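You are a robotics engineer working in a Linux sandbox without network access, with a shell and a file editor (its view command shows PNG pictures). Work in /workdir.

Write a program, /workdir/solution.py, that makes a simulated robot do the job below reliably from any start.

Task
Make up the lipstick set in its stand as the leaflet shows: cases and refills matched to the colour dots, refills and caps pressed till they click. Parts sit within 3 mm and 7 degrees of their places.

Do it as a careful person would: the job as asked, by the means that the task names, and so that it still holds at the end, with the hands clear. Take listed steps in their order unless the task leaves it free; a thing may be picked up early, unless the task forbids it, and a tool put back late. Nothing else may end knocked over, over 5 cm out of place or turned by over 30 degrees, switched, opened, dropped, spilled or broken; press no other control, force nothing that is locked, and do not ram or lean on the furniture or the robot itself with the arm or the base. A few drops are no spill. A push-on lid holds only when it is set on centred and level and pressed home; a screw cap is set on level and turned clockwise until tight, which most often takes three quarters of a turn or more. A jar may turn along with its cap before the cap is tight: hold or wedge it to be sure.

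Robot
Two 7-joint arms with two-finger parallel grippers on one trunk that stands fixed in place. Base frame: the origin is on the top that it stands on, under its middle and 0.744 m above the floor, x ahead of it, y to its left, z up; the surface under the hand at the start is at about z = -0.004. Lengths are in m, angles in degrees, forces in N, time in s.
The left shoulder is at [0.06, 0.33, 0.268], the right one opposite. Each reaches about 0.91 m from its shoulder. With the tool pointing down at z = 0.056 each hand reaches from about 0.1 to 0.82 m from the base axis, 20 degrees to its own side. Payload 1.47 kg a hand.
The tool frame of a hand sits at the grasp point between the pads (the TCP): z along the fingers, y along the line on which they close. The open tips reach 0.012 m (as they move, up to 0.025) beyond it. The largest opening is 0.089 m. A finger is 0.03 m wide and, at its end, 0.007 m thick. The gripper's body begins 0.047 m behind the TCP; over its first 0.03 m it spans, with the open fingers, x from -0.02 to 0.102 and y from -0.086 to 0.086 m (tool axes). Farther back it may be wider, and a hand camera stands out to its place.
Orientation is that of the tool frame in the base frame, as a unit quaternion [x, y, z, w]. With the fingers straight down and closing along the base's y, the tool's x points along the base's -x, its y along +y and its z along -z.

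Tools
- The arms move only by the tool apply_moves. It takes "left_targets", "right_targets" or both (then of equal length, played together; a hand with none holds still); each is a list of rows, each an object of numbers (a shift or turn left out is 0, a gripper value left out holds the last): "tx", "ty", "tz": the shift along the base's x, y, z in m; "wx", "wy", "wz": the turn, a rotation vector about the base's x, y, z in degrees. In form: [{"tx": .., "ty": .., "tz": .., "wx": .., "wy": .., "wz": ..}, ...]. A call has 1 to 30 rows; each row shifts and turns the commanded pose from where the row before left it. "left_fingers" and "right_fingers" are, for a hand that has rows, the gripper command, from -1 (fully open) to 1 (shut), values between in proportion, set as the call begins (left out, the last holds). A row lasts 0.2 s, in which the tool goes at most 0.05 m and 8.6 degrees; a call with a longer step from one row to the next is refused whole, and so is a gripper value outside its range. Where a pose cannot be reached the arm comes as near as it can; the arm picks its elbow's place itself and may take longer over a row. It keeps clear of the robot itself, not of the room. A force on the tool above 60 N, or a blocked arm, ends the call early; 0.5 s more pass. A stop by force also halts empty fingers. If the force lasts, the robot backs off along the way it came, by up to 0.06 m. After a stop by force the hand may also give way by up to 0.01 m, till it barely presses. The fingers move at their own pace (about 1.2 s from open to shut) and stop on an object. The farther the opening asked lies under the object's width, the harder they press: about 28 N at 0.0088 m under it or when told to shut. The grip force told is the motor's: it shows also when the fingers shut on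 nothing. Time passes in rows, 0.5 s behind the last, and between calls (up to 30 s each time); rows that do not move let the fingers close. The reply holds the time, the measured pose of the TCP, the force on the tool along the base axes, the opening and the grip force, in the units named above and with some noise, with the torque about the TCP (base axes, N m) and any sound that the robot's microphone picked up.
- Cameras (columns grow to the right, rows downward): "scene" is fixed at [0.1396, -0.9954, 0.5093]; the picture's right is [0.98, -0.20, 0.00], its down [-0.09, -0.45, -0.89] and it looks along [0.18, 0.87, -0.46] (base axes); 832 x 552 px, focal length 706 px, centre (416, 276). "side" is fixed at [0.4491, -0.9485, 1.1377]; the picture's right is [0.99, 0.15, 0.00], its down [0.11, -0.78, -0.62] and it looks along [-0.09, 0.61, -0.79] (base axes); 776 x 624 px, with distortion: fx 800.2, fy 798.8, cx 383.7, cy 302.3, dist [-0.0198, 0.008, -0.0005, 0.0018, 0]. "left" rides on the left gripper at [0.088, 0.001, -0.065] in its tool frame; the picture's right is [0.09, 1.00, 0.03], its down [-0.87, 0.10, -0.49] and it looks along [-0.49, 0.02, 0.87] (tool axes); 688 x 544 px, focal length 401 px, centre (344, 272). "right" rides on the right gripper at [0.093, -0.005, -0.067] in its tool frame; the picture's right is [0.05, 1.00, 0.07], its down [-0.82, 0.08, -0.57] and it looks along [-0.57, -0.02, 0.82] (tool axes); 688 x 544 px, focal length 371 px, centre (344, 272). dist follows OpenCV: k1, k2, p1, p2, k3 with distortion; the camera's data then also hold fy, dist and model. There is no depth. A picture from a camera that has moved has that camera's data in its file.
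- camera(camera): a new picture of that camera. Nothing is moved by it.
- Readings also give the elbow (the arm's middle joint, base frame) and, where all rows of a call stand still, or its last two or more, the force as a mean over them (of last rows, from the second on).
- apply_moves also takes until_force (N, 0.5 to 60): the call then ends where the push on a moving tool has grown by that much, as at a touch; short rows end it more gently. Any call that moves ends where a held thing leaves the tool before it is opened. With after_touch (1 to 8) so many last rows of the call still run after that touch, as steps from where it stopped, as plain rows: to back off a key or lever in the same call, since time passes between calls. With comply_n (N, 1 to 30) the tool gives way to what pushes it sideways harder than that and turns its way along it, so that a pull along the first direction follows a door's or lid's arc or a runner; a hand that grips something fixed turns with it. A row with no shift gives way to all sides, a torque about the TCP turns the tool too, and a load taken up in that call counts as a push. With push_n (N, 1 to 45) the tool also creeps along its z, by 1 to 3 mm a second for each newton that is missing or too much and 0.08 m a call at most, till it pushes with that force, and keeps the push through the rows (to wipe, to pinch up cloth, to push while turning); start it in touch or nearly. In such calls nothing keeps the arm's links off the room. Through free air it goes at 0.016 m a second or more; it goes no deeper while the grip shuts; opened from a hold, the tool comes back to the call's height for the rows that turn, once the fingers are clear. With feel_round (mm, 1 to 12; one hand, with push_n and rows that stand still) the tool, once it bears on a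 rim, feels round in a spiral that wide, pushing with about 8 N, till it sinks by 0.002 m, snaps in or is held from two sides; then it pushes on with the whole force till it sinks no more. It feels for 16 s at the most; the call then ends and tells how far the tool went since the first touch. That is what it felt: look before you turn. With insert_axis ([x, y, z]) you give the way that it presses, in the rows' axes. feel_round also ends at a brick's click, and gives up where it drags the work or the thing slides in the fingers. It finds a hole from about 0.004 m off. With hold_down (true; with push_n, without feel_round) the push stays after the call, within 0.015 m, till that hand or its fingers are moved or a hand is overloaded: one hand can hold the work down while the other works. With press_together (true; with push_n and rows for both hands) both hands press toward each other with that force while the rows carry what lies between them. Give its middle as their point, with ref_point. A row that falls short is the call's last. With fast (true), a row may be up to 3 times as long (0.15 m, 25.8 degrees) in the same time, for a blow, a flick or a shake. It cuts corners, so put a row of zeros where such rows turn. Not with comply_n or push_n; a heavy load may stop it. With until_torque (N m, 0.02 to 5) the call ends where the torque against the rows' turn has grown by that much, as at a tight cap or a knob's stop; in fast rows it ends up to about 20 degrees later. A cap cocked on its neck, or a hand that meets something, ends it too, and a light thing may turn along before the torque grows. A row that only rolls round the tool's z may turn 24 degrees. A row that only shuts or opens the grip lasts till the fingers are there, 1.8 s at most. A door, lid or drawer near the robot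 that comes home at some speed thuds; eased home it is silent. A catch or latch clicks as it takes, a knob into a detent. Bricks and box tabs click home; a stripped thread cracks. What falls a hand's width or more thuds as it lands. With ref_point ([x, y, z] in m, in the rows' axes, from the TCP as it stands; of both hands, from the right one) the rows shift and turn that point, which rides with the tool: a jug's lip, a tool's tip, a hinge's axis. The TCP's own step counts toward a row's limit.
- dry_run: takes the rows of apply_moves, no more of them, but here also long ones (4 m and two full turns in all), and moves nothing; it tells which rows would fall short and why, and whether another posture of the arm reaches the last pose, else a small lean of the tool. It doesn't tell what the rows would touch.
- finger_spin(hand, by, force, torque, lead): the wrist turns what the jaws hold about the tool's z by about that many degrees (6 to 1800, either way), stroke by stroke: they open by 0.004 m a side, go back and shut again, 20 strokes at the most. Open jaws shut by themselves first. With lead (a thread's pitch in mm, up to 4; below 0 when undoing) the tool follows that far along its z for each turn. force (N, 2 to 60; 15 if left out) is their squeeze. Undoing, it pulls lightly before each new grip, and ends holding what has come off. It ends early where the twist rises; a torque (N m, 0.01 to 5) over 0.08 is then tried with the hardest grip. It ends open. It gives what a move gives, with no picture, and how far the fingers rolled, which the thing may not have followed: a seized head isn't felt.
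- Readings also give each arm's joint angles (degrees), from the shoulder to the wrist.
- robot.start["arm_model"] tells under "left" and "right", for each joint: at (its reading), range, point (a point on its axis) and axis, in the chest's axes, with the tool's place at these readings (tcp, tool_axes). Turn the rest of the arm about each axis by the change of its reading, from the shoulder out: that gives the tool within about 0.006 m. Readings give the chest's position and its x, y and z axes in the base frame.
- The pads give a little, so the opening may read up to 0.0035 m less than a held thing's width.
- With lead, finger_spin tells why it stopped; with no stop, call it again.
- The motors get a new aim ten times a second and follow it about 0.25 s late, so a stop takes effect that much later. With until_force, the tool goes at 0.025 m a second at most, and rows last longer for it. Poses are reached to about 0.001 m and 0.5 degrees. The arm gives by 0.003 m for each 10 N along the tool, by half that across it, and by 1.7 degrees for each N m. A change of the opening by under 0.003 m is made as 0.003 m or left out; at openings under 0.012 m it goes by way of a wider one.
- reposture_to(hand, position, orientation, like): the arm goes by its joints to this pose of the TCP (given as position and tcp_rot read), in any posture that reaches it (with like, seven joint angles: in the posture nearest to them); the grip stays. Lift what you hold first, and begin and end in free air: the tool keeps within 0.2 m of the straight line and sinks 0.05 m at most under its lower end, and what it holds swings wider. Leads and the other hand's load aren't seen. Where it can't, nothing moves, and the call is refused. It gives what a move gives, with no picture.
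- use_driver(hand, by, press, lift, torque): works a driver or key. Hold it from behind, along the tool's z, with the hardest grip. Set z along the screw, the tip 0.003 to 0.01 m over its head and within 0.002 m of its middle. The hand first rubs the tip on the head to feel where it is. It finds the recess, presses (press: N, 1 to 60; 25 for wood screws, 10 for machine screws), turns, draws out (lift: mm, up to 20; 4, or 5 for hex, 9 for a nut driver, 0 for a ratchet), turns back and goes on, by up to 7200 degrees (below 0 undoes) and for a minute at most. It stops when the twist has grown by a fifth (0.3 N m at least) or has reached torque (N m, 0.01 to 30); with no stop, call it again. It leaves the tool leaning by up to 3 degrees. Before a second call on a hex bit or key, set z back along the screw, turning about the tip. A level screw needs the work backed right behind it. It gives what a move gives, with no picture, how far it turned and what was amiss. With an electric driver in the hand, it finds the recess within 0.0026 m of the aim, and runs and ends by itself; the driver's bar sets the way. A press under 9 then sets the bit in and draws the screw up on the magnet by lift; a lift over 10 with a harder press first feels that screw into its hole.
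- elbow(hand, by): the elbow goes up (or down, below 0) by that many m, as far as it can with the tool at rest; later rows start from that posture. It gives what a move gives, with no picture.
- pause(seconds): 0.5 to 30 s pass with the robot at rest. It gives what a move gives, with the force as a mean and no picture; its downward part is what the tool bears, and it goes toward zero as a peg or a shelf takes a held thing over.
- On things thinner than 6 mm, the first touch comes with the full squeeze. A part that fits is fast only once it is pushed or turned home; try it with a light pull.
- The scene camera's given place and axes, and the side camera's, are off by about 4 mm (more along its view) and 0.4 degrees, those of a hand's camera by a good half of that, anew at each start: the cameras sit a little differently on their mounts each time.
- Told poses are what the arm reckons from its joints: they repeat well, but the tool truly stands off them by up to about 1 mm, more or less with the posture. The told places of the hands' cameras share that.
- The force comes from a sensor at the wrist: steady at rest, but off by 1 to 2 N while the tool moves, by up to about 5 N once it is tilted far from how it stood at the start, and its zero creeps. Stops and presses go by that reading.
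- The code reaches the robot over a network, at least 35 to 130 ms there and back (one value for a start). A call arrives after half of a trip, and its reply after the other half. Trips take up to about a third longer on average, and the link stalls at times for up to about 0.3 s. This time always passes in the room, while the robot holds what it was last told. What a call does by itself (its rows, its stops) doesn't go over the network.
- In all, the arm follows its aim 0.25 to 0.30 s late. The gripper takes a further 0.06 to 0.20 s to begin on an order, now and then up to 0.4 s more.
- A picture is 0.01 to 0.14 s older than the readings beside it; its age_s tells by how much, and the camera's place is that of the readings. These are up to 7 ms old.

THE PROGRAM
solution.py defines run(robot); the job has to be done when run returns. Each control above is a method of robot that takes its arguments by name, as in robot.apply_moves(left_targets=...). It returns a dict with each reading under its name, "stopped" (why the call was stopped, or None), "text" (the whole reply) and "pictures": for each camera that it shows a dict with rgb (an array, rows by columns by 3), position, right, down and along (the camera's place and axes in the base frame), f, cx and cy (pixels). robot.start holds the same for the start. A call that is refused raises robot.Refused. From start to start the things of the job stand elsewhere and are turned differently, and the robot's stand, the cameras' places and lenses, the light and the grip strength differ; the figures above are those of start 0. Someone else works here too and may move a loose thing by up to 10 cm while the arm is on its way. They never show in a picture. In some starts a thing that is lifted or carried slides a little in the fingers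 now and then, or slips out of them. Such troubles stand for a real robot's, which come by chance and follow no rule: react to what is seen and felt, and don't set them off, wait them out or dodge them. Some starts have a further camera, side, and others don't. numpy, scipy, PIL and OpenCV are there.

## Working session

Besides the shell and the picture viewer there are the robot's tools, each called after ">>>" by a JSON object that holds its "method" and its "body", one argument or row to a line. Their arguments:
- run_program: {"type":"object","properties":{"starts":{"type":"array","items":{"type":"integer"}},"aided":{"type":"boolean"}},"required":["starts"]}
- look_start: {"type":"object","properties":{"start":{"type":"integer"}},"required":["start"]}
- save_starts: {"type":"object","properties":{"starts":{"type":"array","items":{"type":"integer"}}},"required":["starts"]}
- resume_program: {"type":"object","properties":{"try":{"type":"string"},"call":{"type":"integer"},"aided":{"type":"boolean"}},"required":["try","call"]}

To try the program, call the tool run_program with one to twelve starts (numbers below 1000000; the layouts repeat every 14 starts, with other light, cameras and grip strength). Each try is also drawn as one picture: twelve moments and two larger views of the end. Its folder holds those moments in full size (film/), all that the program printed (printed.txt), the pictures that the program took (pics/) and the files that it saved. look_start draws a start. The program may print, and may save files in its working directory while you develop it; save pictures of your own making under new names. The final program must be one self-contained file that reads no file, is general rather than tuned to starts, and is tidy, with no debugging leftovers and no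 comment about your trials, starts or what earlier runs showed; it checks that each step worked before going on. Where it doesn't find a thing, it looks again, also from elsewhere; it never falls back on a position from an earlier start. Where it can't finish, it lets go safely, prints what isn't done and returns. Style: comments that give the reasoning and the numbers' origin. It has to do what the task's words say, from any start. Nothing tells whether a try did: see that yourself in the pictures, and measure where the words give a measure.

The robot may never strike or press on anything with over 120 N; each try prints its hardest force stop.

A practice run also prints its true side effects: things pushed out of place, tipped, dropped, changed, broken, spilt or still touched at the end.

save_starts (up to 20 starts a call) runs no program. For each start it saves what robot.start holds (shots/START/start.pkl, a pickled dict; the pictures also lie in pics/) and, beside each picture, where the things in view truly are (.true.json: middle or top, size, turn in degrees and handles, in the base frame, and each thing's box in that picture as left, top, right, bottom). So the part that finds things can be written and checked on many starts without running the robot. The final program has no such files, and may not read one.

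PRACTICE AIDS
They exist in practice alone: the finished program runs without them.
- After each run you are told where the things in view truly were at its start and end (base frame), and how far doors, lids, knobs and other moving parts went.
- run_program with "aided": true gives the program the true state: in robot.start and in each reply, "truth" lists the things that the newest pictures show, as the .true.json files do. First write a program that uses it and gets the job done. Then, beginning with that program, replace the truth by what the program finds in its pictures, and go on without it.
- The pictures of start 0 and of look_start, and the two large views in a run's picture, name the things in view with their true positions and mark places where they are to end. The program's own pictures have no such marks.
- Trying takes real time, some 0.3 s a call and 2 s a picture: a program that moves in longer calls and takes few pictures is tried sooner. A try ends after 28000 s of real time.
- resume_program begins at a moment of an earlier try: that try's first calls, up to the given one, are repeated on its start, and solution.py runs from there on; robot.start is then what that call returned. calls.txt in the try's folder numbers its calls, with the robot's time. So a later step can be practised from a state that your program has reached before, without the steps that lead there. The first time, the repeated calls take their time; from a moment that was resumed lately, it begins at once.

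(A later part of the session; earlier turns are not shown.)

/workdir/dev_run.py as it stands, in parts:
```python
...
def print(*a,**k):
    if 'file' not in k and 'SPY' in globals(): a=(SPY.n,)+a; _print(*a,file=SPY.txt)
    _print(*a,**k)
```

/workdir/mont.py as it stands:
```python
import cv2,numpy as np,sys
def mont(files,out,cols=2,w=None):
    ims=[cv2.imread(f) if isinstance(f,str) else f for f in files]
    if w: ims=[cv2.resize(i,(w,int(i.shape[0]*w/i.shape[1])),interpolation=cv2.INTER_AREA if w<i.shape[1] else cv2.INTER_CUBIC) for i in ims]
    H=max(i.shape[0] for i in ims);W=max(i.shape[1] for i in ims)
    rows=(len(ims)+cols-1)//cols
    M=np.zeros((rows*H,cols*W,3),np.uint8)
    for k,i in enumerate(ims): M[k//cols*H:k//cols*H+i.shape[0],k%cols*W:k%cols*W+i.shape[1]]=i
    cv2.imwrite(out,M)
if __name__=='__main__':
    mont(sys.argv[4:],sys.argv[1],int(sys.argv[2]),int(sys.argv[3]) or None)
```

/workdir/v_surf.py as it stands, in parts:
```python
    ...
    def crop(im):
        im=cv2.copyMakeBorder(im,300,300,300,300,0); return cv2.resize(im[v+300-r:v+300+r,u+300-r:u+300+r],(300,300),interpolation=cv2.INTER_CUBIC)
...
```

>>> {"method": "run_program", "body": {
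  "starts": [123,124,125,126,127,128,129,130,131,132,133,135]
}}

```text
start 123: the program ran to its end; ended at 1117 s after 672 calls; force stops 0; side effects: none; picture: runs/049_start123/film.png
truly, at the start (base frame, m): lipstick case middle [0.39, 0.202, 0.017], turned -164.0 degrees; lipstick case middle [0.455, 0.497, 0.017], turned -166.0 degrees; lipstick case middle [0.299, 0.309, 0.017], turned -149.0 degrees; lipstick case middle [0.349, 0.366, 0.017], turned 150.0 degrees; lip brush middle [0.129, -0.224, 0.048], turned 122.0 degrees; lipstick refill middle [0.215, -0.104, 0.003], turned -150.0 degrees; clear lipstick cap middle [0.521, 0.316, 0.008], turned 66.0 degrees; lipstick refill middle [0.376, -0.3, 0.003], turned -157.0 degrees; clear lipstick cap middle [0.309, 0.487, 0.008], turned 27.0 degrees; lipstick refill middle [0.275, -0.151, 0.003], turned -101.0 degrees; clear lipstick cap middle [0.069, 0.44, 0.008], turned 127.0 degrees; lipstick refill middle [0.243, -0.243, 0.003], turned 38.0 degrees; clear lipstick cap middle [0.343, 0.294, 0.008], turned -145.0 degrees; lipstick leaflet middle [0.593, 0.019, 0.124], turned -95.0 degrees; lipstick stand middle [0.249, 0.052, 0.009], turned -128.0 degrees
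truly, at the end (base frame, m): lipstick case middle [0.307, 0.115, 0.027], turned 172.0 degrees; lipstick case middle [0.281, 0.08, 0.027], turned 144.0 degrees; lipstick case middle [0.253, 0.046, 0.027], turned -158.0 degrees; lipstick case middle [0.227, 0.011, 0.027], turned 171.0 degrees; lip brush middle [0.201, -0.024, 0.053], turned 115.0 degrees; lipstick refill middle [0.307, 0.115, 0.051], turned -128.0 degrees; clear lipstick cap middle [0.307, 0.115, 0.059], turned 172.0 degrees; lipstick refill middle [0.281, 0.08, 0.051], turned 81.0 degrees; clear lipstick cap middle [0.281, 0.08, 0.059], turned -156.0 degrees; lipstick refill middle [0.253, 0.046, 0.051], turned -98.0 degrees; clear lipstick cap middle [0.253, 0.046, 0.059], turned 7.0 degrees; lipstick refill middle [0.227, 0.011, 0.051], turned -115.0 degrees; clear lipstick cap middle [0.227, 0.011, 0.059], turned -4.0 degrees; refill holder middle [0.105, -0.142, 0.005], turned -73.0 degrees; lipstick stand middle [0.249, 0.052, 0.009], turned -128.0 degrees; lipstick leaflet middle [0.593, 0.019, 0.124], turned -95.0 degrees
Setback: the fingers missed the refill.
Setback: the cap did not click.
The set is complete.

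start 124: the program ran to its end; ended at 2497 s after 1043 calls; force stops 0; side effects: none; picture: runs/049_start124/film.png
truly, at the start (base frame, m): lipstick case middle [0.083, 0.136, 0.013], turned 26.0 degrees; lipstick case middle [0.143, 0.203, 0.013], turned 105.0 degrees; lipstick case middle [0.415, 0.202, 0.013], turned -117.0 degrees; lipstick case middle [0.31, 0.149, 0.013], turned 5.0 degrees; lip brush middle [0.32, -0.387, 0.045], turned 38.0 degrees; lipstick refill middle [0.1, -0.18, -0.001], turned 119.0 degrees; clear lipstick cap middle [0.339, -0.235, 0.003], turned -94.0 degrees; lipstick refill middle [0.18, -0.192, -0.001], turned -52.0 degrees; clear lipstick cap middle [0.263, 0.317, 0.003], turned 25.0 degrees; lipstick refill middle [0.164, -0.249, -0.001], turned 174.0 degrees; clear lipstick cap middle [0.212, 0.151, 0.003], turned 26.0 degrees; lipstick refill middle [0.428, -0.266, -0.001], turned 175.0 degrees; clear lipstick cap middle [0.26, 0.205, 0.003], turned 170.0 degrees; lipstick leaflet middle [0.602, -0.058, 0.119], turned -88.0 degrees; lipstick stand middle [0.333, -0.047, 0.005], turned -112.0 degrees; refill holder middle [0.287, -0.306, 0.0], turned -68.0 degrees
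truly, at the end (base frame, m): lipstick case middle [0.225, -0.001, 0.013], turned -48.0 degrees; lipstick case middle [0.357, -0.006, 0.023], turned -97.0 degrees; lipstick case middle [0.341, -0.047, 0.023], turned -126.0 degrees; lipstick case middle [0.325, -0.089, 0.023], turned -31.0 degrees; lip brush middle [0.32, -0.387, 0.045], turned 38.0 degrees; lipstick refill middle [0.375, 0.15, 0.016], turned 120.0 degrees; clear lipstick cap middle [0.339, -0.235, 0.003], turned -94.0 degrees; lipstick refill middle [0.225, -0.001, 0.038], turned 43.0 degrees; clear lipstick cap middle [0.263, 0.317, 0.003], turned 25.0 degrees; lipstick refill middle [0.341, -0.047, 0.048], turned -127.0 degrees; clear lipstick cap middle [0.212, 0.151, 0.003], turned 26.0 degrees; lipstick refill middle [0.325, -0.089, 0.048], turned -102.0 degrees; clear lipstick cap middle [0.26, 0.205, 0.003], turned 170.0 degrees; lipstick leaflet middle [0.602, -0.058, 0.119], turned -88.0 degrees; lipstick stand middle [0.334, -0.043, 0.005], turned -112.0 degrees
Setback: the refill does not go into its place.
Setback: the refill does not go into its place.
Setback: the refill does not go into its place.
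Setback: the refill does not go into its place.
Setback: the refill does not go into its place.
Setback: the refill does not go into its place.
Setback: the refill does not go into its place.
Setback: the refill does not go into its place.
Setback: the refill does not go into its place.
Setback: the refill does not go into its place.
Setback: the refill does not go into its place.
Setback: the refill does not go into its place.
Setback: the refill does not go into its place.
Setback: the refill does not go into its place.
Setback: the refill does not go into its place.
Setback: the refill does not go into its place.
Setback: the refill does not go into its place.
Setback: the refill does not go into its place.
Setback: the refill does not go into its place.
Setback: the refill does not go into its place.
Setback: the refill does not go into its place.
The job is given up: the refill does not go into its place.
Not done: refill in place 1, refill in place 2, cap in place 1, cap in place 2, cap in place 3, cap in place 4, brush in place 5.

start 125: the program ran to its end; ended at 1296 s after 748 calls; force stops 0; side effects: none; picture: runs/049_start125/film.png
truly, at the start (base frame, m): lipstick case middle [0.105, 0.004, 0.017], turned 90.0 degrees; lipstick case middle [0.227, -0.215, 0.017], turned -128.0 degrees; lipstick case middle [0.472, 0.217, 0.017], turned -126.0 degrees; lipstick case middle [0.065, 0.048, 0.017], turned -153.0 degrees; lip brush middle [0.363, -0.415, 0.048], turned 145.0 degrees; lipstick refill middle [0.468, -0.323, 0.002], turned -123.0 degrees; clear lipstick cap middle [0.213, 0.127, 0.007], turned 125.0 degrees; lipstick refill middle [0.297, -0.301, 0.002], turned 174.0 degrees; clear lipstick cap middle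 [0.408, 0.247, 0.007], turned -136.0 degrees; lipstick refill middle [0.154, -0.481, 0.002], turned 116.0 degrees; clear lipstick cap middle [0.419, 0.152, 0.007], turned 75.0 degrees; lipstick refill middle [0.192, -0.284, 0.002], turned 133.0 degrees; clear lipstick cap middle [0.277, 0.303, 0.007], turned 63.0 degrees; lipstick leaflet middle [0.544, -0.061, 0.119], turned -90.0 degrees; refill holder middle [0.376, -0.33, 0.004], turned -99.0 degrees; lipstick stand middle [0.306, -0.114, 0.009], turned -89.0 degrees
truly, at the end (base frame, m): lipstick case middle [0.312, -0.027, 0.026], turned -29.0 degrees; lipstick case middle [0.313, -0.071, 0.026], turned 67.0 degrees; lipstick case middle [0.314, -0.115, 0.026], turned 163.0 degrees; lipstick case middle [0.315, -0.16, 0.026], turned -62.0 degrees; lip brush middle [0.363, -0.415, 0.048], turned 145.0 degrees; lipstick refill middle [0.312, -0.027, 0.051], turned -59.0 degrees; clear lipstick cap middle [0.312, -0.027, 0.059], turned 66.0 degrees; lipstick refill middle [0.313, -0.071, 0.051], turned 85.0 degrees; clear lipstick cap middle [0.313, -0.071, 0.059], turned 15.0 degrees; lipstick refill middle [0.314, -0.115, 0.051], turned -104.0 degrees; clear lipstick cap middle [0.314, -0.115, 0.059], turned -122.0 degrees; lipstick refill middle [0.315, -0.16, 0.051], turned 178.0 degrees; clear lipstick cap middle [0.3, 0.1, 0.019], turned 21.0 degrees; lipstick leaflet middle [0.544, -0.061, 0.119], turned -90.0 degrees; lipstick stand middle [0.306, -0.114, 0.009], turned -89.0 degrees
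Setback: the fingers missed the case.
Setback: no free pose for the left arm.
Setback: no free pose for the left arm.
Setback: no free pose for the left arm.
Setback: the refill slipped out of the left hand.
Setback: the refill slipped out of the right hand.
Setback: the cap slipped out of the right hand.
Setback: no free pose for the right arm.
Setback: no free pose for the right arm.
Setback: no free pose for the right arm.
Setback: no free pose for the right arm.
Setback: no free pose for the right arm.
Setback: no free pose for the right arm.
Setback: no free pose for the right arm.
Setback: no free pose for the right arm.
Setback: no free pose for the right arm.
Setback: no free pose for the right arm.
Setback: no free pose for the right arm.
Setback: no free pose for the right arm.
Setback: no free pose for the right arm.
Setback: no free pose for the right arm.
Setback: no free pose for the right arm.
Setback: no free pose for the right arm.
Setback: no free pose for the right arm.
Setback: no free pose for the right arm.
Setback: no free pose for the right arm.
Setback: no free pose for the right arm.
The job is given up: no free pose for the right arm.
Not done: cap in place 4, brush in place 5.

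start 126: the program ran to its end; ended at 1041 s after 627 calls; force stops 0; side effects: none; picture: runs/049_start126/film.png
truly, at the start (base frame, m): lipstick case middle [0.288, 0.032, 0.016], turned -119.0 degrees; lipstick case middle [0.145, 0.043, 0.016], turned 52.0 degrees; lipstick case middle [0.101, -0.001, 0.016], turned -144.0 degrees; lipstick case middle [0.057, 0.204, 0.016], turned -54.0 degrees; lip brush middle [0.258, -0.538, 0.046], turned 173.0 degrees; lipstick refill middle [0.355, -0.253, 0.003], turned 49.0 degrees; clear lipstick cap middle [0.242, -0.306, 0.007], turned -134.0 degrees; lipstick refill middle [0.301, -0.387, 0.003], turned 124.0 degrees; clear lipstick cap middle [0.332, 0.03, 0.007], turned 108.0 degrees; lipstick refill middle [0.128, -0.068, 0.003], turned 11.0 degrees; clear lipstick cap middle [0.196, 0.044, 0.007], turned -28.0 degrees; lipstick refill middle [0.41, -0.485, 0.003], turned 110.0 degrees; clear lipstick cap middle [0.235, 0.221, 0.007], turned 83.0 degrees; lipstick leaflet middle [0.615, -0.143, 0.12], turned -88.0 degrees; lipstick stand middle [0.276, -0.145, 0.008], turned -118.0 degrees
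truly, at the end (base frame, m): lipstick case middle [0.321, -0.075, 0.025], turned 16.0 degrees; lipstick case middle [0.301, -0.113, 0.025], turned -172.0 degrees; lipstick case middle [0.281, -0.151, 0.025], turned 69.0 degrees; lipstick case middle [0.262, -0.189, 0.025], turned 171.0 degrees; lip brush middle [0.242, -0.225, 0.051], turned -6.0 degrees; lipstick refill middle [0.321, -0.075, 0.049], turned -108.0 degrees; clear lipstick cap middle [0.321, -0.075, 0.056], turned -105.0 degrees; lipstick refill middle [0.301, -0.113, 0.049], turned 76.0 degrees; clear lipstick cap middle [0.301, -0.113, 0.056], turned 58.0 degrees; lipstick refill middle [0.281, -0.151, 0.049], turned -116.0 degrees; clear lipstick cap middle [0.281, -0.151, 0.056], turned 123.0 degrees; lipstick refill middle [0.262, -0.189, 0.049], turned -84.0 degrees; clear lipstick cap middle [0.262, -0.189, 0.056], turned 150.0 degrees; lipstick stand middle [0.276, -0.145, 0.008], turned -118.0 degrees; lipstick leaflet middle [0.615, -0.143, 0.12], turned -88.0 degrees; refill holder middle [0.221, -0.464, 0.004], turned -64.0 degrees
Setback: the stand is nowhere to be seen.
The set is complete.

start 127: the program ran to its end; ended at 1059 s after 657 calls; force stops 0; side effects: none; picture: runs/049_start127/film.png
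truly, at the start (base frame, m): lipstick case middle [0.362, 0.32, 0.011], turned 85.0 degrees; lipstick case middle [0.481, 0.532, 0.011], turned -65.0 degrees; lipstick case middle [0.35, 0.518, 0.011], turned 48.0 degrees; lipstick case middle [0.581, 0.405, 0.011], turned 74.0 degrees; lip brush middle [0.149, -0.156, 0.04], turned -34.0 degrees; lipstick refill middle [0.296, 0.007, -0.002], turned 101.0 degrees; clear lipstick cap middle [0.35, 0.011, 0.002], turned -32.0 degrees; lipstick refill middle [0.127, -0.218, -0.002], turned -140.0 degrees; clear lipstick cap middle [0.434, 0.388, 0.002], turned 145.0 degrees; lipstick refill middle [0.177, 0.118, -0.002], turned 88.0 degrees; clear lipstick cap middle [0.503, 0.361, 0.002], turned -90.0 degrees; lipstick refill middle [0.314, -0.191, -0.002], turned 68.0 degrees; clear lipstick cap middle [0.307, 0.433, 0.002], turned 25.0 degrees; lipstick leaflet middle [0.65, 0.112, 0.119], turned -107.0 degrees; lipstick stand middle [0.299, 0.166, 0.003], turned -114.0 degrees; refill holder middle [0.183, -0.082, -0.001], turned -115.0 degrees
truly, at the end (base frame, m): lipstick case middle [0.339, 0.237, 0.02], turned 75.0 degrees; lipstick case middle [0.322, 0.2, 0.02], turned -167.0 degrees; lipstick case middle [0.305, 0.162, 0.02], turned 8.0 degrees; lipstick case middle [0.289, 0.123, 0.02], turned -10.0 degrees; lip brush middle [0.271, 0.085, 0.045], turned -12.0 degrees; lipstick refill middle [0.339, 0.237, 0.043], turned 50.0 degrees; clear lipstick cap middle [0.339, 0.237, 0.05], turned 53.0 degrees; lipstick refill middle [0.322, 0.2, 0.043], turned 36.0 degrees; clear lipstick cap middle [0.322, 0.2, 0.05], turned 40.0 degrees; lipstick refill middle [0.305, 0.162, 0.043], turned -98.0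 degrees; clear lipstick cap middle [0.305, 0.162, 0.05], turned -175.0 degrees; lipstick refill middle [0.289, 0.123, 0.043], turned -103.0 degrees; clear lipstick cap middle [0.289, 0.123, 0.05], turned -175.0 degrees; lipstick stand middle [0.299, 0.166, 0.003], turned -114.0 degrees; refill holder middle [0.183, -0.082, -0.001], turned -115.0 degrees; lipstick leaflet middle [0.65, 0.112, 0.119], turned -107.0 degrees
Setback: the fingers missed the refill.
The set is complete.

start 128: the program ran to its end; ended at 1191 s after 704 calls; force stops 0; side effects: none; picture: runs/049_start128/film.png
truly, at the start (base frame, m): lipstick case middle [0.437, 0.531, 0.015], turned 90.0 degrees; lipstick case middle [0.134, 0.205, 0.015], turned 147.0 degrees; lipstick case middle [0.322, 0.298, 0.015], turned -109.0 degrees; lipstick case middle [0.352, 0.262, 0.015], turned 16.0 degrees; lip brush middle [0.205, -0.205, 0.045], turned 175.0 degrees; lipstick refill middle [0.171, -0.113, 0.001], turned 121.0 degrees; clear lipstick cap middle [0.497, 0.295, 0.006], turned 112.0 degrees; lipstick refill middle [0.387, -0.068, 0.001], turned 153.0 degrees; clear lipstick cap middle [0.382, 0.227, 0.006], turned -163.0 degrees; lipstick refill middle [0.065, -0.092, 0.001], turned -77.0 degrees; clear lipstick cap middle [0.438, 0.304, 0.006], turned -90.0 degrees; lipstick refill middle [0.132, -0.042, 0.001], turned 35.0 degrees; clear lipstick cap middle [0.559, 0.38, 0.006], turned -6.0 degrees; lipstick leaflet middle [0.606, 0.041, 0.118], turned -110.0 degrees; lipstick stand middle [0.294, 0.128, 0.007], turned -57.0 degrees; refill holder middle [0.227, -0.125, 0.003], turned -105.0 degrees
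truly, at the end (base frame, m): lipstick case middle [0.255, 0.202, 0.024], turned 151.0 degrees; lipstick case middle [0.278, 0.166, 0.024], turned -14.0 degrees; lipstick case middle [0.302, 0.13, 0.024], turned -105.0 degrees; lipstick case middle [0.325, 0.095, 0.024], turned 94.0 degrees; lip brush middle [0.349, 0.059, 0.05], turned 88.0 degrees; lipstick refill middle [0.255, 0.202, 0.048], turned -35.0 degrees; clear lipstick cap middle [0.255, 0.202, 0.056], turned -147.0 degrees; lipstick refill middle [0.278, 0.166, 0.048], turned -56.0 degrees; clear lipstick cap middle [0.278, 0.166, 0.056], turned 119.0 degrees; lipstick refill middle [0.302, 0.13, 0.048], turned -101.0 degrees; clear lipstick cap middle [0.302, 0.13, 0.056], turned 64.0 degrees; lipstick refill middle [0.325, 0.095, 0.048], turned -27.0 degrees; clear lipstick cap middle [0.325, 0.095, 0.056], turned -145.0 degrees; lipstick leaflet middle [0.606, 0.041, 0.118], turned -110.0 degrees; lipstick stand middle [0.294, 0.127, 0.007], turned -57.0 degrees; refill holder middle [0.228, -0.125, 0.003], turned -105.0 degrees
Setback: the fingers missed the refill.
Setback: the cap did not click.
Setback: the cap is not where it was seen before.
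The set is complete.

start 129: the program ran to its end; ended at 1105 s after 682 calls; force stops 0; side effects: none; picture: runs/049_start129/film.png
truly, at the start (base frame, m): lipstick case middle [0.313, 0.546, 0.011], turned 172.0 degrees; lipstick case middle [0.392, 0.582, 0.011], turned 121.0 degrees; lipstick case middle [0.417, 0.424, 0.011], turned -98.0 degrees; lipstick case middle [0.221, 0.389, 0.011], turned -97.0 degrees; lip brush middle [0.309, -0.144, 0.041], turned -23.0 degrees; lipstick refill middle [0.21, -0.017, -0.002], turned 179.0 degrees; clear lipstick cap middle [0.522, 0.517, 0.002], turned -45.0 degrees; lipstick refill middle [0.434, -0.058, -0.002], turned 6.0 degrees; clear lipstick cap middle [0.356, 0.336, 0.002], turned -102.0 degrees; lipstick refill middle [0.33, -0.225, -0.002], turned 100.0 degrees; clear lipstick cap middle [0.443, 0.639, 0.002], turned -127.0 degrees; lipstick refill middle [0.146, 0.164, -0.002], turned 152.0 degrees; clear lipstick cap middle [0.22, 0.44, 0.002], turned 16.0 degrees; lipstick leaflet middle [0.581, 0.153, 0.124], turned -87.0 degrees; refill holder middle [0.293, -0.063, -0.001], turned -79.0 degrees; lipstick stand middle [0.269, 0.164, 0.003], turned -131.0 degrees
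truly, at the end (base frame, m): lipstick case middle [0.33, 0.22, 0.02], turned 55.0 degrees; lipstick case middle [0.303, 0.188, 0.02], turned 66.0 degrees; lipstick case middle [0.276, 0.156, 0.02], turned 151.0 degrees; lipstick case middle [0.249, 0.123, 0.02], turned -21.0 degrees; lip brush middle [0.221, 0.091, 0.046], turned 57.0 degrees; lipstick refill middle [0.33, 0.22, 0.044], turned -144.0 degrees; clear lipstick cap middle [0.33, 0.22, 0.051], turned -12.0 degrees; lipstick refill middle [0.303, 0.188, 0.044], turned -112.0 degrees; clear lipstick cap middle [0.303, 0.188, 0.051], turned 18.0 degrees; lipstick refill middle [0.276, 0.156, 0.044], turned 34.0 degrees; clear lipstick cap middle [0.276, 0.156, 0.051], turned -9.0 degrees; lipstick refill middle [0.249, 0.123, 0.044], turned -162.0 degrees; clear lipstick cap middle [0.249, 0.123, 0.051], turned 169.0 degrees; lipstick stand middle [0.271, 0.162, 0.003], turned -130.0 degrees; lipstick leaflet middle [0.581, 0.153, 0.124], turned -87.0 degrees; refill holder middle [0.293, -0.063, -0.001], turned -79.0 degrees
The set is complete.

start 130: the program ran to its end; ended at 1752 s after 1040 calls; force stops 0; side effects: none; picture: runs/049_start130/film.png
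truly, at the start (base frame, m): lipstick case middle [0.447, 0.133, 0.016], turned 103.0 degrees; lipstick case middle [0.285, 0.323, 0.016], turned -52.0 degrees; lipstick case middle [0.313, 0.222, 0.016], turned -108.0 degrees; lipstick case middle [0.484, 0.037, 0.016], turned 109.0 degrees; lip brush middle [0.216, -0.434, 0.046], turned 111.0 degrees; lipstick refill middle [0.14, -0.125, 0.002], turned -51.0 degrees; clear lipstick cap middle [0.417, 0.036, 0.006], turned 43.0 degrees; lipstick refill middle [0.141, -0.25, 0.002], turned 50.0 degrees; clear lipstick cap middle [0.06, 0.217, 0.006], turned -19.0 degrees; lipstick refill middle [0.44, -0.311, 0.002], turned 136.0 degrees; clear lipstick cap middle [0.4, -0.032, 0.006], turned -60.0 degrees; lipstick refill middle [0.174, -0.292, 0.002], turned -31.0 degrees; clear lipstick cap middle [0.267, 0.164, 0.006], turned 175.0 degrees; lipstick leaflet middle [0.637, -0.166, 0.128], turned -96.0 degrees; lipstick stand middle [0.317, -0.091, 0.008], turned -80.0 degrees; refill holder middle [0.259, -0.363, 0.003], turned -121.0 degrees
truly, at the end (base frame, m): lipstick case middle [0.317, -0.008, 0.025], turned 175.0 degrees; lipstick case middle [0.323, -0.05, 0.025], turned 170.0 degrees; lipstick case middle [0.33, -0.091, 0.025], turned 83.0 degrees; lipstick case middle [0.337, -0.134, 0.025], turned -38.0 degrees; lip brush middle [0.344, -0.176, 0.051], turned 174.0 degrees; lipstick refill middle [0.317, -0.008, 0.049], turned -67.0 degrees; clear lipstick cap middle [0.317, -0.008, 0.056], turned -64.0 degrees; lipstick refill middle [0.323, -0.05, 0.049], turned 69.0 degrees; clear lipstick cap middle [0.323, -0.05, 0.056], turned 23.0 degrees; lipstick refill middle [0.33, -0.091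, 0.049], turned -83.0 degrees; clear lipstick cap middle [0.33, -0.091, 0.056], turned -127.0 degrees; lipstick refill middle [0.337, -0.134, 0.049], turned 112.0 degrees; clear lipstick cap middle [0.337, -0.134, 0.056], turned 152.0 degrees; lipstick stand middle [0.322, -0.091, 0.008], turned -81.0 degrees; lipstick leaflet middle [0.637, -0.166, 0.128], turned -96.0 degrees; refill holder middle [0.259, -0.363, 0.003], turned -121.0 degrees
Setback: the case slipped out of the left hand.
Setback: the case slipped out of the left hand.
Setback: the refill slipped out of the left hand.
Setback: the cap did not click.
The set is complete.

start 131: the program ran to its end; ended at 1033 s after 651 calls; force stops 0; side effects: none; picture: runs/049_start131/film.png
truly, at the start (base frame, m): lipstick case middle [0.185, 0.135, 0.017], turned 117.0 degrees; lipstick case middle [0.2, 0.39, 0.017], turned -148.0 degrees; lipstick case middle [0.325, 0.3, 0.017], turned 37.0 degrees; lipstick case middle [0.453, 0.392, 0.017], turned 129.0 degrees; lip brush middle [0.237, -0.292, 0.047], turned -177.0 degrees; lipstick refill middle [0.382, -0.32, 0.004], turned 140.0 degrees; clear lipstick cap middle [0.242, 0.149, 0.008], turned 114.0 degrees; lipstick refill middle [0.425, -0.253, 0.004], turned 29.0 degrees; clear lipstick cap middle [0.3, 0.207, 0.008], turned 171.0 degrees; lipstick refill middle [0.335, -0.352, 0.004], turned 62.0 degrees; clear lipstick cap middle [0.422, 0.147, 0.008], turned -59.0 degrees; lipstick refill middle [0.419, -0.182, 0.004], turned -92.0 degrees; clear lipstick cap middle [0.425, 0.249, 0.008], turned 126.0 degrees; lipstick leaflet middle [0.636, 0.004, 0.126], turned -89.0 degrees; lipstick stand middle [0.32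, 0.033, 0.01], turned -101.0 degrees; refill holder middle [0.201, -0.218, 0.005], turned -64.0 degrees
truly, at the end (base frame, m): lipstick case middle [0.344, 0.111, 0.026], turned 92.0 degrees; lipstick case middle [0.336, 0.07, 0.026], turned -9.0 degrees; lipstick case middle [0.327, 0.029, 0.026], turned 26.0 degrees; lipstick case middle [0.318, -0.012, 0.026], turned 63.0 degrees; lip brush middle [0.31, -0.053, 0.052], turned 127.0 degrees; lipstick refill middle [0.344, 0.111, 0.05], turned 80.0 degrees; clear lipstick cap middle [0.344, 0.111, 0.057], turned 46.0 degrees; lipstick refill middle [0.336, 0.07, 0.05], turned -86.0 degrees; clear lipstick cap middle [0.336, 0.07, 0.057], turned 50.0 degrees; lipstick refill middle [0.327, 0.029, 0.05], turned -100.0 degrees; clear lipstick cap middle [0.327, 0.029, 0.057], turned 123.0 degrees; lipstick refill middle [0.318, -0.012, 0.05], turned 65.0 degrees; clear lipstick cap middle [0.318, -0.012, 0.057], turned -56.0 degrees; lipstick stand middle [0.32, 0.033, 0.01], turned -101.0 degrees; lipstick leaflet middle [0.636, 0.004, 0.126], turned -89.0 degrees; refill holder middle [0.201, -0.218, 0.005], turned -64.0 degrees
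The set is complete.

start 132: the program ran to its end; ended at 1208 s after 771 calls; force stops 0; side effects: none; picture: runs/049_start132/film.png
truly, at the start (base frame, m): lipstick case middle [0.388, 0.137, 0.02], turned -46.0 degrees; lipstick case middle [0.29, 0.216, 0.02], turned -19.0 degrees; lipstick case middle [0.358, 0.084, 0.02], turned 154.0 degrees; lipstick case middle [0.244, 0.067, 0.02], turned 153.0 degrees; lip brush middle [0.403, -0.514, 0.051], turned 25.0 degrees; lipstick refill middle [0.13, -0.136, 0.006], turned 11.0 degrees; clear lipstick cap middle [0.206, 0.159, 0.01], turned -90.0 degrees; lipstick refill middle [0.356, -0.291, 0.006], turned -117.0 degrees; clear lipstick cap middle [0.091, -0.018, 0.01], turned 10.0 degrees; lipstick refill middle [0.413, -0.252, 0.006], turned -49.0 degrees; clear lipstick cap middle [0.156, -0.051, 0.01], turned 62.0 degrees; lipstick refill middle [0.3, -0.477, 0.006], turned 142.0 degrees; clear lipstick cap middle [0.022, 0.103, 0.01], turned -173.0 degrees; lipstick leaflet middle [0.632, -0.081, 0.125], turned -88.0 degrees; lipstick stand middle [0.306, -0.087, 0.012], turned -117.0 degrees; refill holder middle [0.408, -0.429, 0.007], turned -94.0 degrees
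truly, at the end (base frame, m): lipstick case middle [0.353, -0.013, 0.03], turned -57.0 degrees; lipstick case middle [0.334, -0.052, 0.03], turned -72.0 degrees; lipstick case middle [0.313, -0.091, 0.03], turned 156.0 degrees; lipstick case middle [0.294, -0.131, 0.03], turned 138.0 degrees; lip brush middle [0.274, -0.17, 0.056], turned -107.0 degrees; lipstick refill middle [0.353, -0.013, 0.054], turned 52.0 degrees; clear lipstick cap middle [0.353, -0.013, 0.062], turned 0.0 degrees; lipstick refill middle [0.334, -0.052, 0.054], turned 88.0 degrees; clear lipstick cap middle [0.334, -0.052, 0.062], turned -130.0 degrees; lipstick refill middle [0.313, -0.091, 0.054], turned 31.0 degrees; clear lipstick cap middle [0.313, -0.091, 0.062], turned -147.0 degrees; lipstick refill middle [0.294, -0.131, 0.054], turned 88.0 degrees; clear lipstick cap middle [0.294, -0.131, 0.062], turned 154.0 degrees; lipstick stand middle [0.308, -0.087, 0.012], turned -117.0 degrees; lipstick leaflet middle [0.632, -0.081, 0.125], turned -88.0 degrees; refill holder middle [0.408, -0.429, 0.007], turned -94.0 degrees
Setback: the fingers missed the refill.
The set is complete.

start 133: the program ran to its end; ended at 1062 s after 641 calls; force stops 0; side effects: none; picture: runs/049_start133/film.png
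truly, at the start (base frame, m): lipstick case middle [0.164, 0.028, 0.017], turned -121.0 degrees; lipstick case middle [0.292, 0.152, 0.017], turned -141.0 degrees; lipstick case middle [0.104, 0.168, 0.017], turned -174.0 degrees; lipstick case middle [0.124, -0.112, 0.017], turned -36.0 degrees; lip brush middle [0.296, -0.494, 0.047], turned -170.0 degrees; lipstick refill middle [0.126, -0.26, 0.003], turned -144.0 degrees; clear lipstick cap middle [0.338, -0.02, 0.007], turned -122.0 degrees; lipstick refill middle [0.175, -0.279, 0.003], turned 66.0 degrees; clear lipstick cap middle [0.339, 0.076, 0.007], turned -173.0 degrees; lipstick refill middle [0.471, -0.398, 0.003], turned 163.0 degrees; clear lipstick cap middle [0.061, 0.102, 0.007], turned -106.0 degrees; lipstick refill middle [0.377, -0.33, 0.003], turned 144.0 degrees; clear lipstick cap middle [0.259, 0.095, 0.007], turned 119.0 degrees; lipstick leaflet middle [0.518, -0.107, 0.121], turned -106.0 degrees; refill holder middle [0.304, -0.411, 0.004], turned -95.0 degrees; lipstick stand middle [0.285, -0.167, 0.009], turned -76.0 degrees
truly, at the end (base frame, m): lipstick case middle [0.273, -0.092, 0.026], turned 14.0 degrees; lipstick case middle [0.263, -0.114, 0.031], turned -128.0 degrees; lipstick case middle [0.294, -0.174, 0.026], turned 122.0 degrees; lipstick case middle [0.305, -0.216, 0.026], turned -23.0 degrees; lip brush middle [0.296, -0.494, 0.047], turned -170.0 degrees; lipstick refill middle [0.273, -0.092, 0.05], turned 111.0 degrees; clear lipstick cap middle [0.338, -0.02, 0.007], turned -122.0 degrees; lipstick refill middle [0.198, 0.002, 0.019], turned 9.0 degrees; clear lipstick cap middle [0.339, 0.076, 0.007], turned -173.0 degrees; lipstick refill middle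 [0.471, -0.398, 0.003], turned 163.0 degrees; clear lipstick cap middle [0.061, 0.102, 0.007], turned -106.0 degrees; lipstick refill middle [0.305, -0.216, 0.05], turned 100.0 degrees; clear lipstick cap middle [0.259, 0.095, 0.007], turned 119.0 degrees; lipstick leaflet middle [0.518, -0.107, 0.121], turned -106.0 degrees; lipstick stand middle [0.287, -0.175, 0.009], turned -76.0 degrees; refill holder middle [0.304, -0.411, 0.004], turned -95.0 degrees
Setback: the refill does not go into its place.
Setback: the refill does not go into its place.
Setback: the refill does not go into its place.
Setback: the refill does not go into its place.
Setback: the refill does not go into its place.
Setback: the refill does not go into its place.
Setback: the refill does not go into its place.
Setback: the refill does not go into its place.
Setback: the refill does not go into its place.
Setback: the refill does not go into its place.
Setback: the refill does not go into its place.
Setback: the refill does not go into its place.
Setback: the refill does not go into its place.
Setback: the refill does not go into its place.
Setback: the refill does not go into its place.
Setback: the refill does not go into its place.
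Setback: the refill does not go into its place.
Setback: the refill does not go into its place.
Setback: the refill does not go into its place.
Setback: the refill does not go into its place.
Setback: the refill does not go into its place.
The job is given up: the refill does not go into its place.
Not done: refill in place 2, refill in place 3, cap in place 1, cap in place 2, cap in place 3, cap in place 4, brush in place 5.

start 135: the program ran to its end; ended at 1180 s after 721 calls; force stops 0; side effects: none; picture: runs/049_start135/film.png
truly, at the start (base frame, m): lipstick case middle [0.017, 0.516, 0.021], turned 158.0 degrees; lipstick case middle [0.122, 0.611, 0.021], turned -30.0 degrees; lipstick case middle [0.056, 0.254, 0.021], turned 55.0 degrees; lipstick case middle [0.142, 0.485, 0.021], turned -140.0 degrees; lip brush middle [0.132, -0.225, 0.052], turned -130.0 degrees; lipstick refill middle [0.35, 0.012, 0.006], turned 121.0 degrees; clear lipstick cap middle [0.267, -0.026, 0.011], turned 117.0 degrees; lipstick refill middle [0.372, -0.099, 0.006], turned -90.0 degrees; clear lipstick cap middle [0.07, 0.535, 0.011], turned 145.0 degrees; lipstick refill middle [0.307, -0.092, 0.006], turned 57.0 degrees; clear lipstick cap middle [0.23, 0.427, 0.011], turned -109.0 degrees; lipstick refill middle [0.183, -0.02, 0.006], turned 96.0 degrees; clear lipstick cap middle [0.182, 0.435, 0.011], turned 49.0 degrees
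truly, at the end (base frame, m): lipstick case middle [0.095, 0.184, 0.03], turned 178.0 degrees; lipstick case middle [0.129, 0.155, 0.03], turned -144.0 degrees; lipstick case middle [0.164, 0.126, 0.03], turned 62.0 degrees; lipstick case middle [0.197, 0.098, 0.03], turned -1.0 degrees; lip brush middle [0.232, 0.068, 0.057], turned 116.0 degrees; lipstick refill middle [0.095, 0.184, 0.056], turned -24.0 degrees; clear lipstick cap middle [0.095, 0.184, 0.063], turned 126.0 degrees; lipstick refill middle [0.129, 0.155, 0.056], turned -55.0 degrees; clear lipstick cap middle [0.129, 0.155, 0.063], turned -130.0 degrees; lipstick refill middle [0.164, 0.126, 0.056], turned 155.0 degrees; clear lipstick cap middle [0.164, 0.126, 0.063], turned -121.0 degrees; lipstick refill middle [0.197, 0.098, 0.056], turned -41.0 degrees; clear lipstick cap middle [0.197, 0.098, 0.063], turned -131.0 degrees; lipstick stand middle [0.157, 0.121, 0.013], turned -40.0 degrees; lipstick leaflet middle [0.47, 0.273, 0.127], turned -79.0 degrees; refill holder middle [0.109, -0.141, 0.008], turned -75.0 degrees
Setback: no free pose for the right arm.
Setback: no free pose for the right arm.
Setback: no free pose for the right arm.
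The set is complete.
```

```bash
cd /workdir && ls runs/049_start124 runs/049_start124/pics | head -12; for r in 124 133; do echo $r; python - <<EOF
import re,itertools
L=[l.split() for l in open('runs/049_start$r/calls.txt') if l[0].isdigit()]
s=''
for k,g in itertools.groupby(L,key=lambda l:l[3][0]):
    g=list(g)
    if int(g[0][0])<480 and (k=='c' or k=='a' and len(g)>8): s+=f'{k}{g[0][0]}'+(f'x{len(g)} ' if len(g)>1 else ' ')
print(s)
EOF
done
```

```text
runs/049_start124:
calls.txt
film
film.png
pics
printed.txt
solution.py

runs/049_start124/pics:
000_left.json
000_left.png
000_right.json
124
c2 c5 c8 c11 c13 c16 c18 c20 c26 c35x2 c47 c56x2 c68 c78x2 c90 c100x2 c113 c124x2 c138x2 c145x2 c154x2 c168 c170 c172 c174 c176 c178 c180 c182 c185 c187 c189 c194 c199 c203 c205 c209 c211 c213 c216 c222 c233 c244x2 c259x2 c268 c270 c272 c274 c278 c281 c283 c285 c287 c289 c291 c294 c296 c299 c301 c303 c305 c311 c313 c315 c322 c336x2 c353x2 c363 c374 c377 c380 c382 c384 c386 c388 c390 c393 c396 c399 c402 c404 c409 c412 c414 c417 c422 c430 c442x2 c455x2 c466x2 c476x2 
133
c3 c5 c7 c10 c14 c16 c21 c27 c29 c33 c42x2 c56 c67x2 c79 c89x2 c103 c113x2 c125 c141 c156x2 c175x2 c185 a186x11 c201 c217 c229x2 c242x2 c252 a253x12 c268 c279x2 c292x2 c303x2 c313x2 c329 c333 c344x2 c354x2 c364x2 c382 c386 c396x2 c406x2 c416x2 c432 c436 c446x2 c456x2 c466x2 
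```

```bash
cd /workdir && ls runs/049_start124/pics/*.png | sed 's/.*\///; s/.png//' | head -30 | tr '\n' ' '; cat > vf.py <<'EOF'
# view pictures of a final (unlogged) run by call number: vf.py RUN cols width crop(x0,y0,x1,y1|-) n...
import sys,glob,cv2
from mont import mont
run=sys.argv[1]; cams=[int(l.split()[0]) for l in open(f'runs/{run}/calls.txt') if 'camera' in l and l[0].isdigit()]
files=[f for f in sorted(glob.glob(f'runs/{run}/pics/*.png')) if '/000_' not in f]; assert len(files)==len(cams),(len(files),len(cams))
ims=[]
for n in map(int,sys.argv[5:]):
    f=files[cams.index(n)]; im=cv2.imread(f)
    if sys.argv[4]!='-': a,b,c,d=map(int,sys.argv[4].split(',')); im=im[b:d,a:c].copy()
    cv2.putText(im,f'{n} {f.split("_")[-1][0]}',(6,22),0,.7,(0,255,255),2); ims.append(im)
mont(ims,'o.png',int(sys.argv[2]),int(sys.argv[3]))
EOF
python vf.py 049_start124 4 350 140,130,560,480 124 125 138 139 145 146 154 155 168 244 259 260
```

```text
000_left 000_right 000_scene 000_side 003_right 006_left 010_left 014_right 016_right 020_left 023_left 025_left 032_right 044_left 045_right 059_right 070_left 071_right 084_right 097_left 098_right 1000_right 1002_right 1007_left 1010_left 1012_left 1014_right 1016_right 1019_right 1022_right 
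```

View /workdir/o.png

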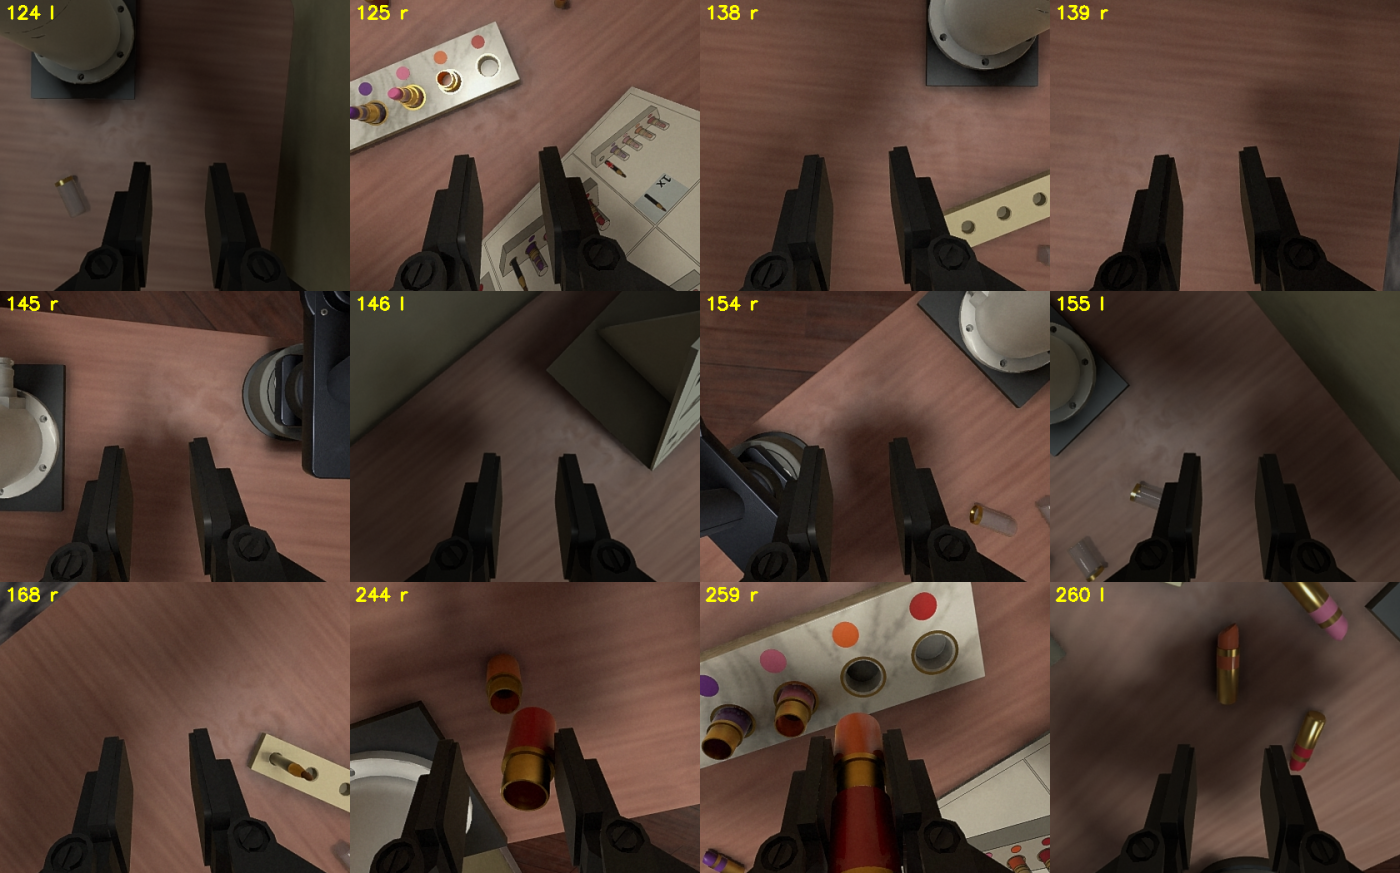

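```bash
cd /workdir && sed -i "s#sorted(glob.glob(f'runs/{run}/pics/\*.png'))#sorted(glob.glob(f'runs/{run}/pics/*.png'),key=lambda f:int(f.split('/')[-1].split('_')[0]))#" vf.py && python vf.py 049_start124 4 330 140,130,560,480 422 430 455 456 466 467 476 477
```

```text
(no output)
```

View /workdir/o.png

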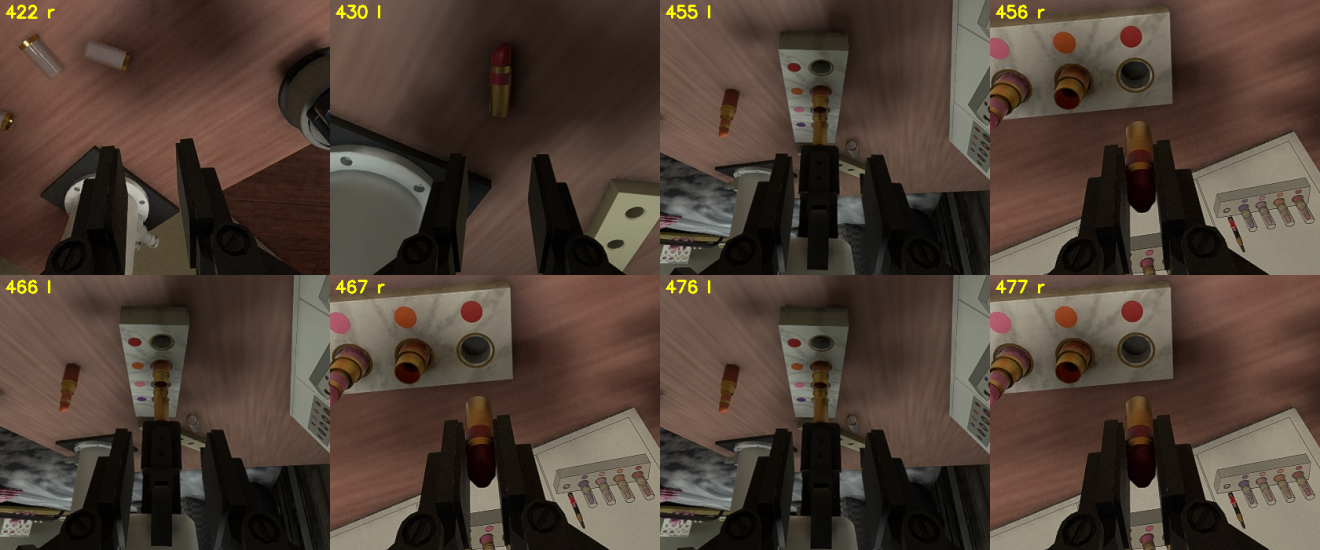

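```bash
cd /workdir && python vf.py 049_start124 4 330 140,130,560,480 101 113 139 145 146 155 260 354; awk '$1>=101&&$1<=168{printf "%s:%s%s ",$1,substr($4,1,1),int($2)}' runs/049_start124/calls.txt
```

```text
101:c173 102:a175 103:a176 104:a178 105:a182 106:a183 107:a185 108:a187 109:r189 110:r191 111:r193 112:d193 113:c193 114:a195 115:a198 116:a200 117:a201 118:a203 119:a205 120:r211 121:r213 122:r215 123:d216 124:c216 125:c216 126:a217 127:a218 128:a220 129:a222 130:a223 131:a225 132:r226 133:r228 134:r229 135:r231 136:d231 137:r235 138:c236 139:c236 140:a237 141:a238 142:r240 143:d240 144:r241 145:c241 146:c241 147:a242 148:a244 149:a245 150:a246 151:r247 152:d247 153:r248 154:c248 155:c249 156:a250 157:a252 158:a253 159:a254 160:r256 161:d256 162:a259 163:a261 164:a262 165:r264 166:r266 167:r268 168:c268 
```

View /workdir/o.png

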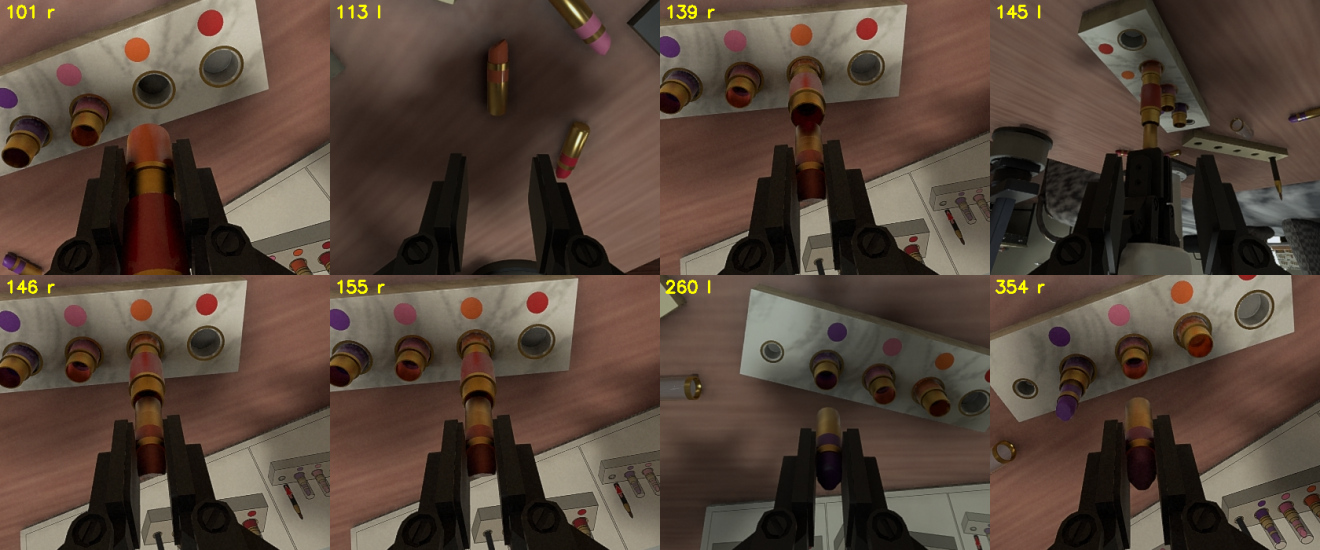

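```bash
cd /workdir && python vf.py 049_start124 5 280 140,130,560,544 68 78 79 90 100; awk '$1>=57&&$1<=101{printf "%s:%s%s ",$1,substr($4,1,1),$2}' runs/049_start124/calls.txt
```

```text
57:c100.4 58:a101.9 59:a103.5 60:a105.5 61:a108.7 62:a110.1 63:a111.8 64:a113.7 65:r115.3 66:r116.8 67:d116.9 68:c117.0 69:a118.6 70:a121.2 71:a123.2 72:a124.8 73:a126.5 74:r128.8 75:r131.4 76:d131.5 77:r133.7 78:c133.7 79:c133.9 80:a136.2 81:a137.8 82:a139.7 83:a143.1 84:a144.5 85:a146.2 86:a148.1 87:r150.0 88:r154.9 89:d155.0 90:c155.1 91:a157.1 92:a159.5 93:a161.4 94:a163.0 95:a164.8 96:r169.2 97:r172.0 98:d172.1 99:r173.4 100:c173.4 101:c173.6 
```

View /workdir/o.png

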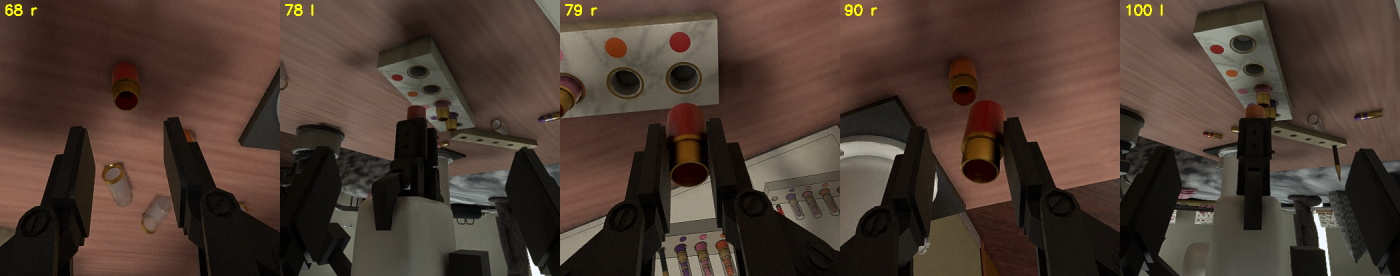

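```bash
cd /workdir && python vf.py 049_start133 5 280 140,100,560,480 43 56 68 79 90 103 114 125 176 185
```

```text
(no output)
```

View /workdir/o.png

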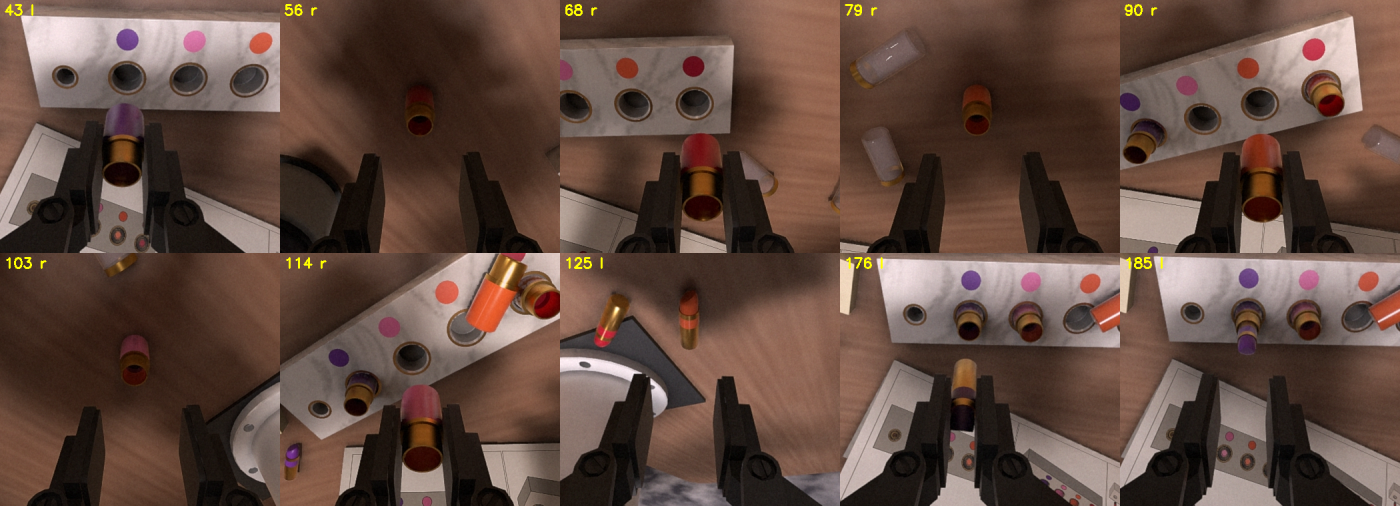

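```bash
cd /workdir && cat > x_stick.py <<'EOF'
import numpy as np
def run(robot):
    def show(tag,r):
        c=robot.camera(camera='right'); robot.camera(camera='left'); p=np.array(r['right_position'])
        T=[(t['name'][9:],t['centre'],t['tilt']) for t in c.get('truth',[]) if 'stand' in t['name'] or 'case' in t['name'] and np.linalg.norm((p-t['centre'])[:2])<.025]
        print(tag,r['right_position'],r['right_contact_force'],r['right_grip_width'],r['right_gripper_force'],T)
    show('start',robot.start)
    show('open',robot.apply_moves(right_targets=[{},{}],right_fingers=.31))
    show('up9',robot.apply_moves(right_targets=[{'tz':.009}]))
    show('up65',robot.apply_moves(right_targets=[{'tz':.011}]*5))
EOF
cp x_stick.py solution.py
```

```text
(no output)
```

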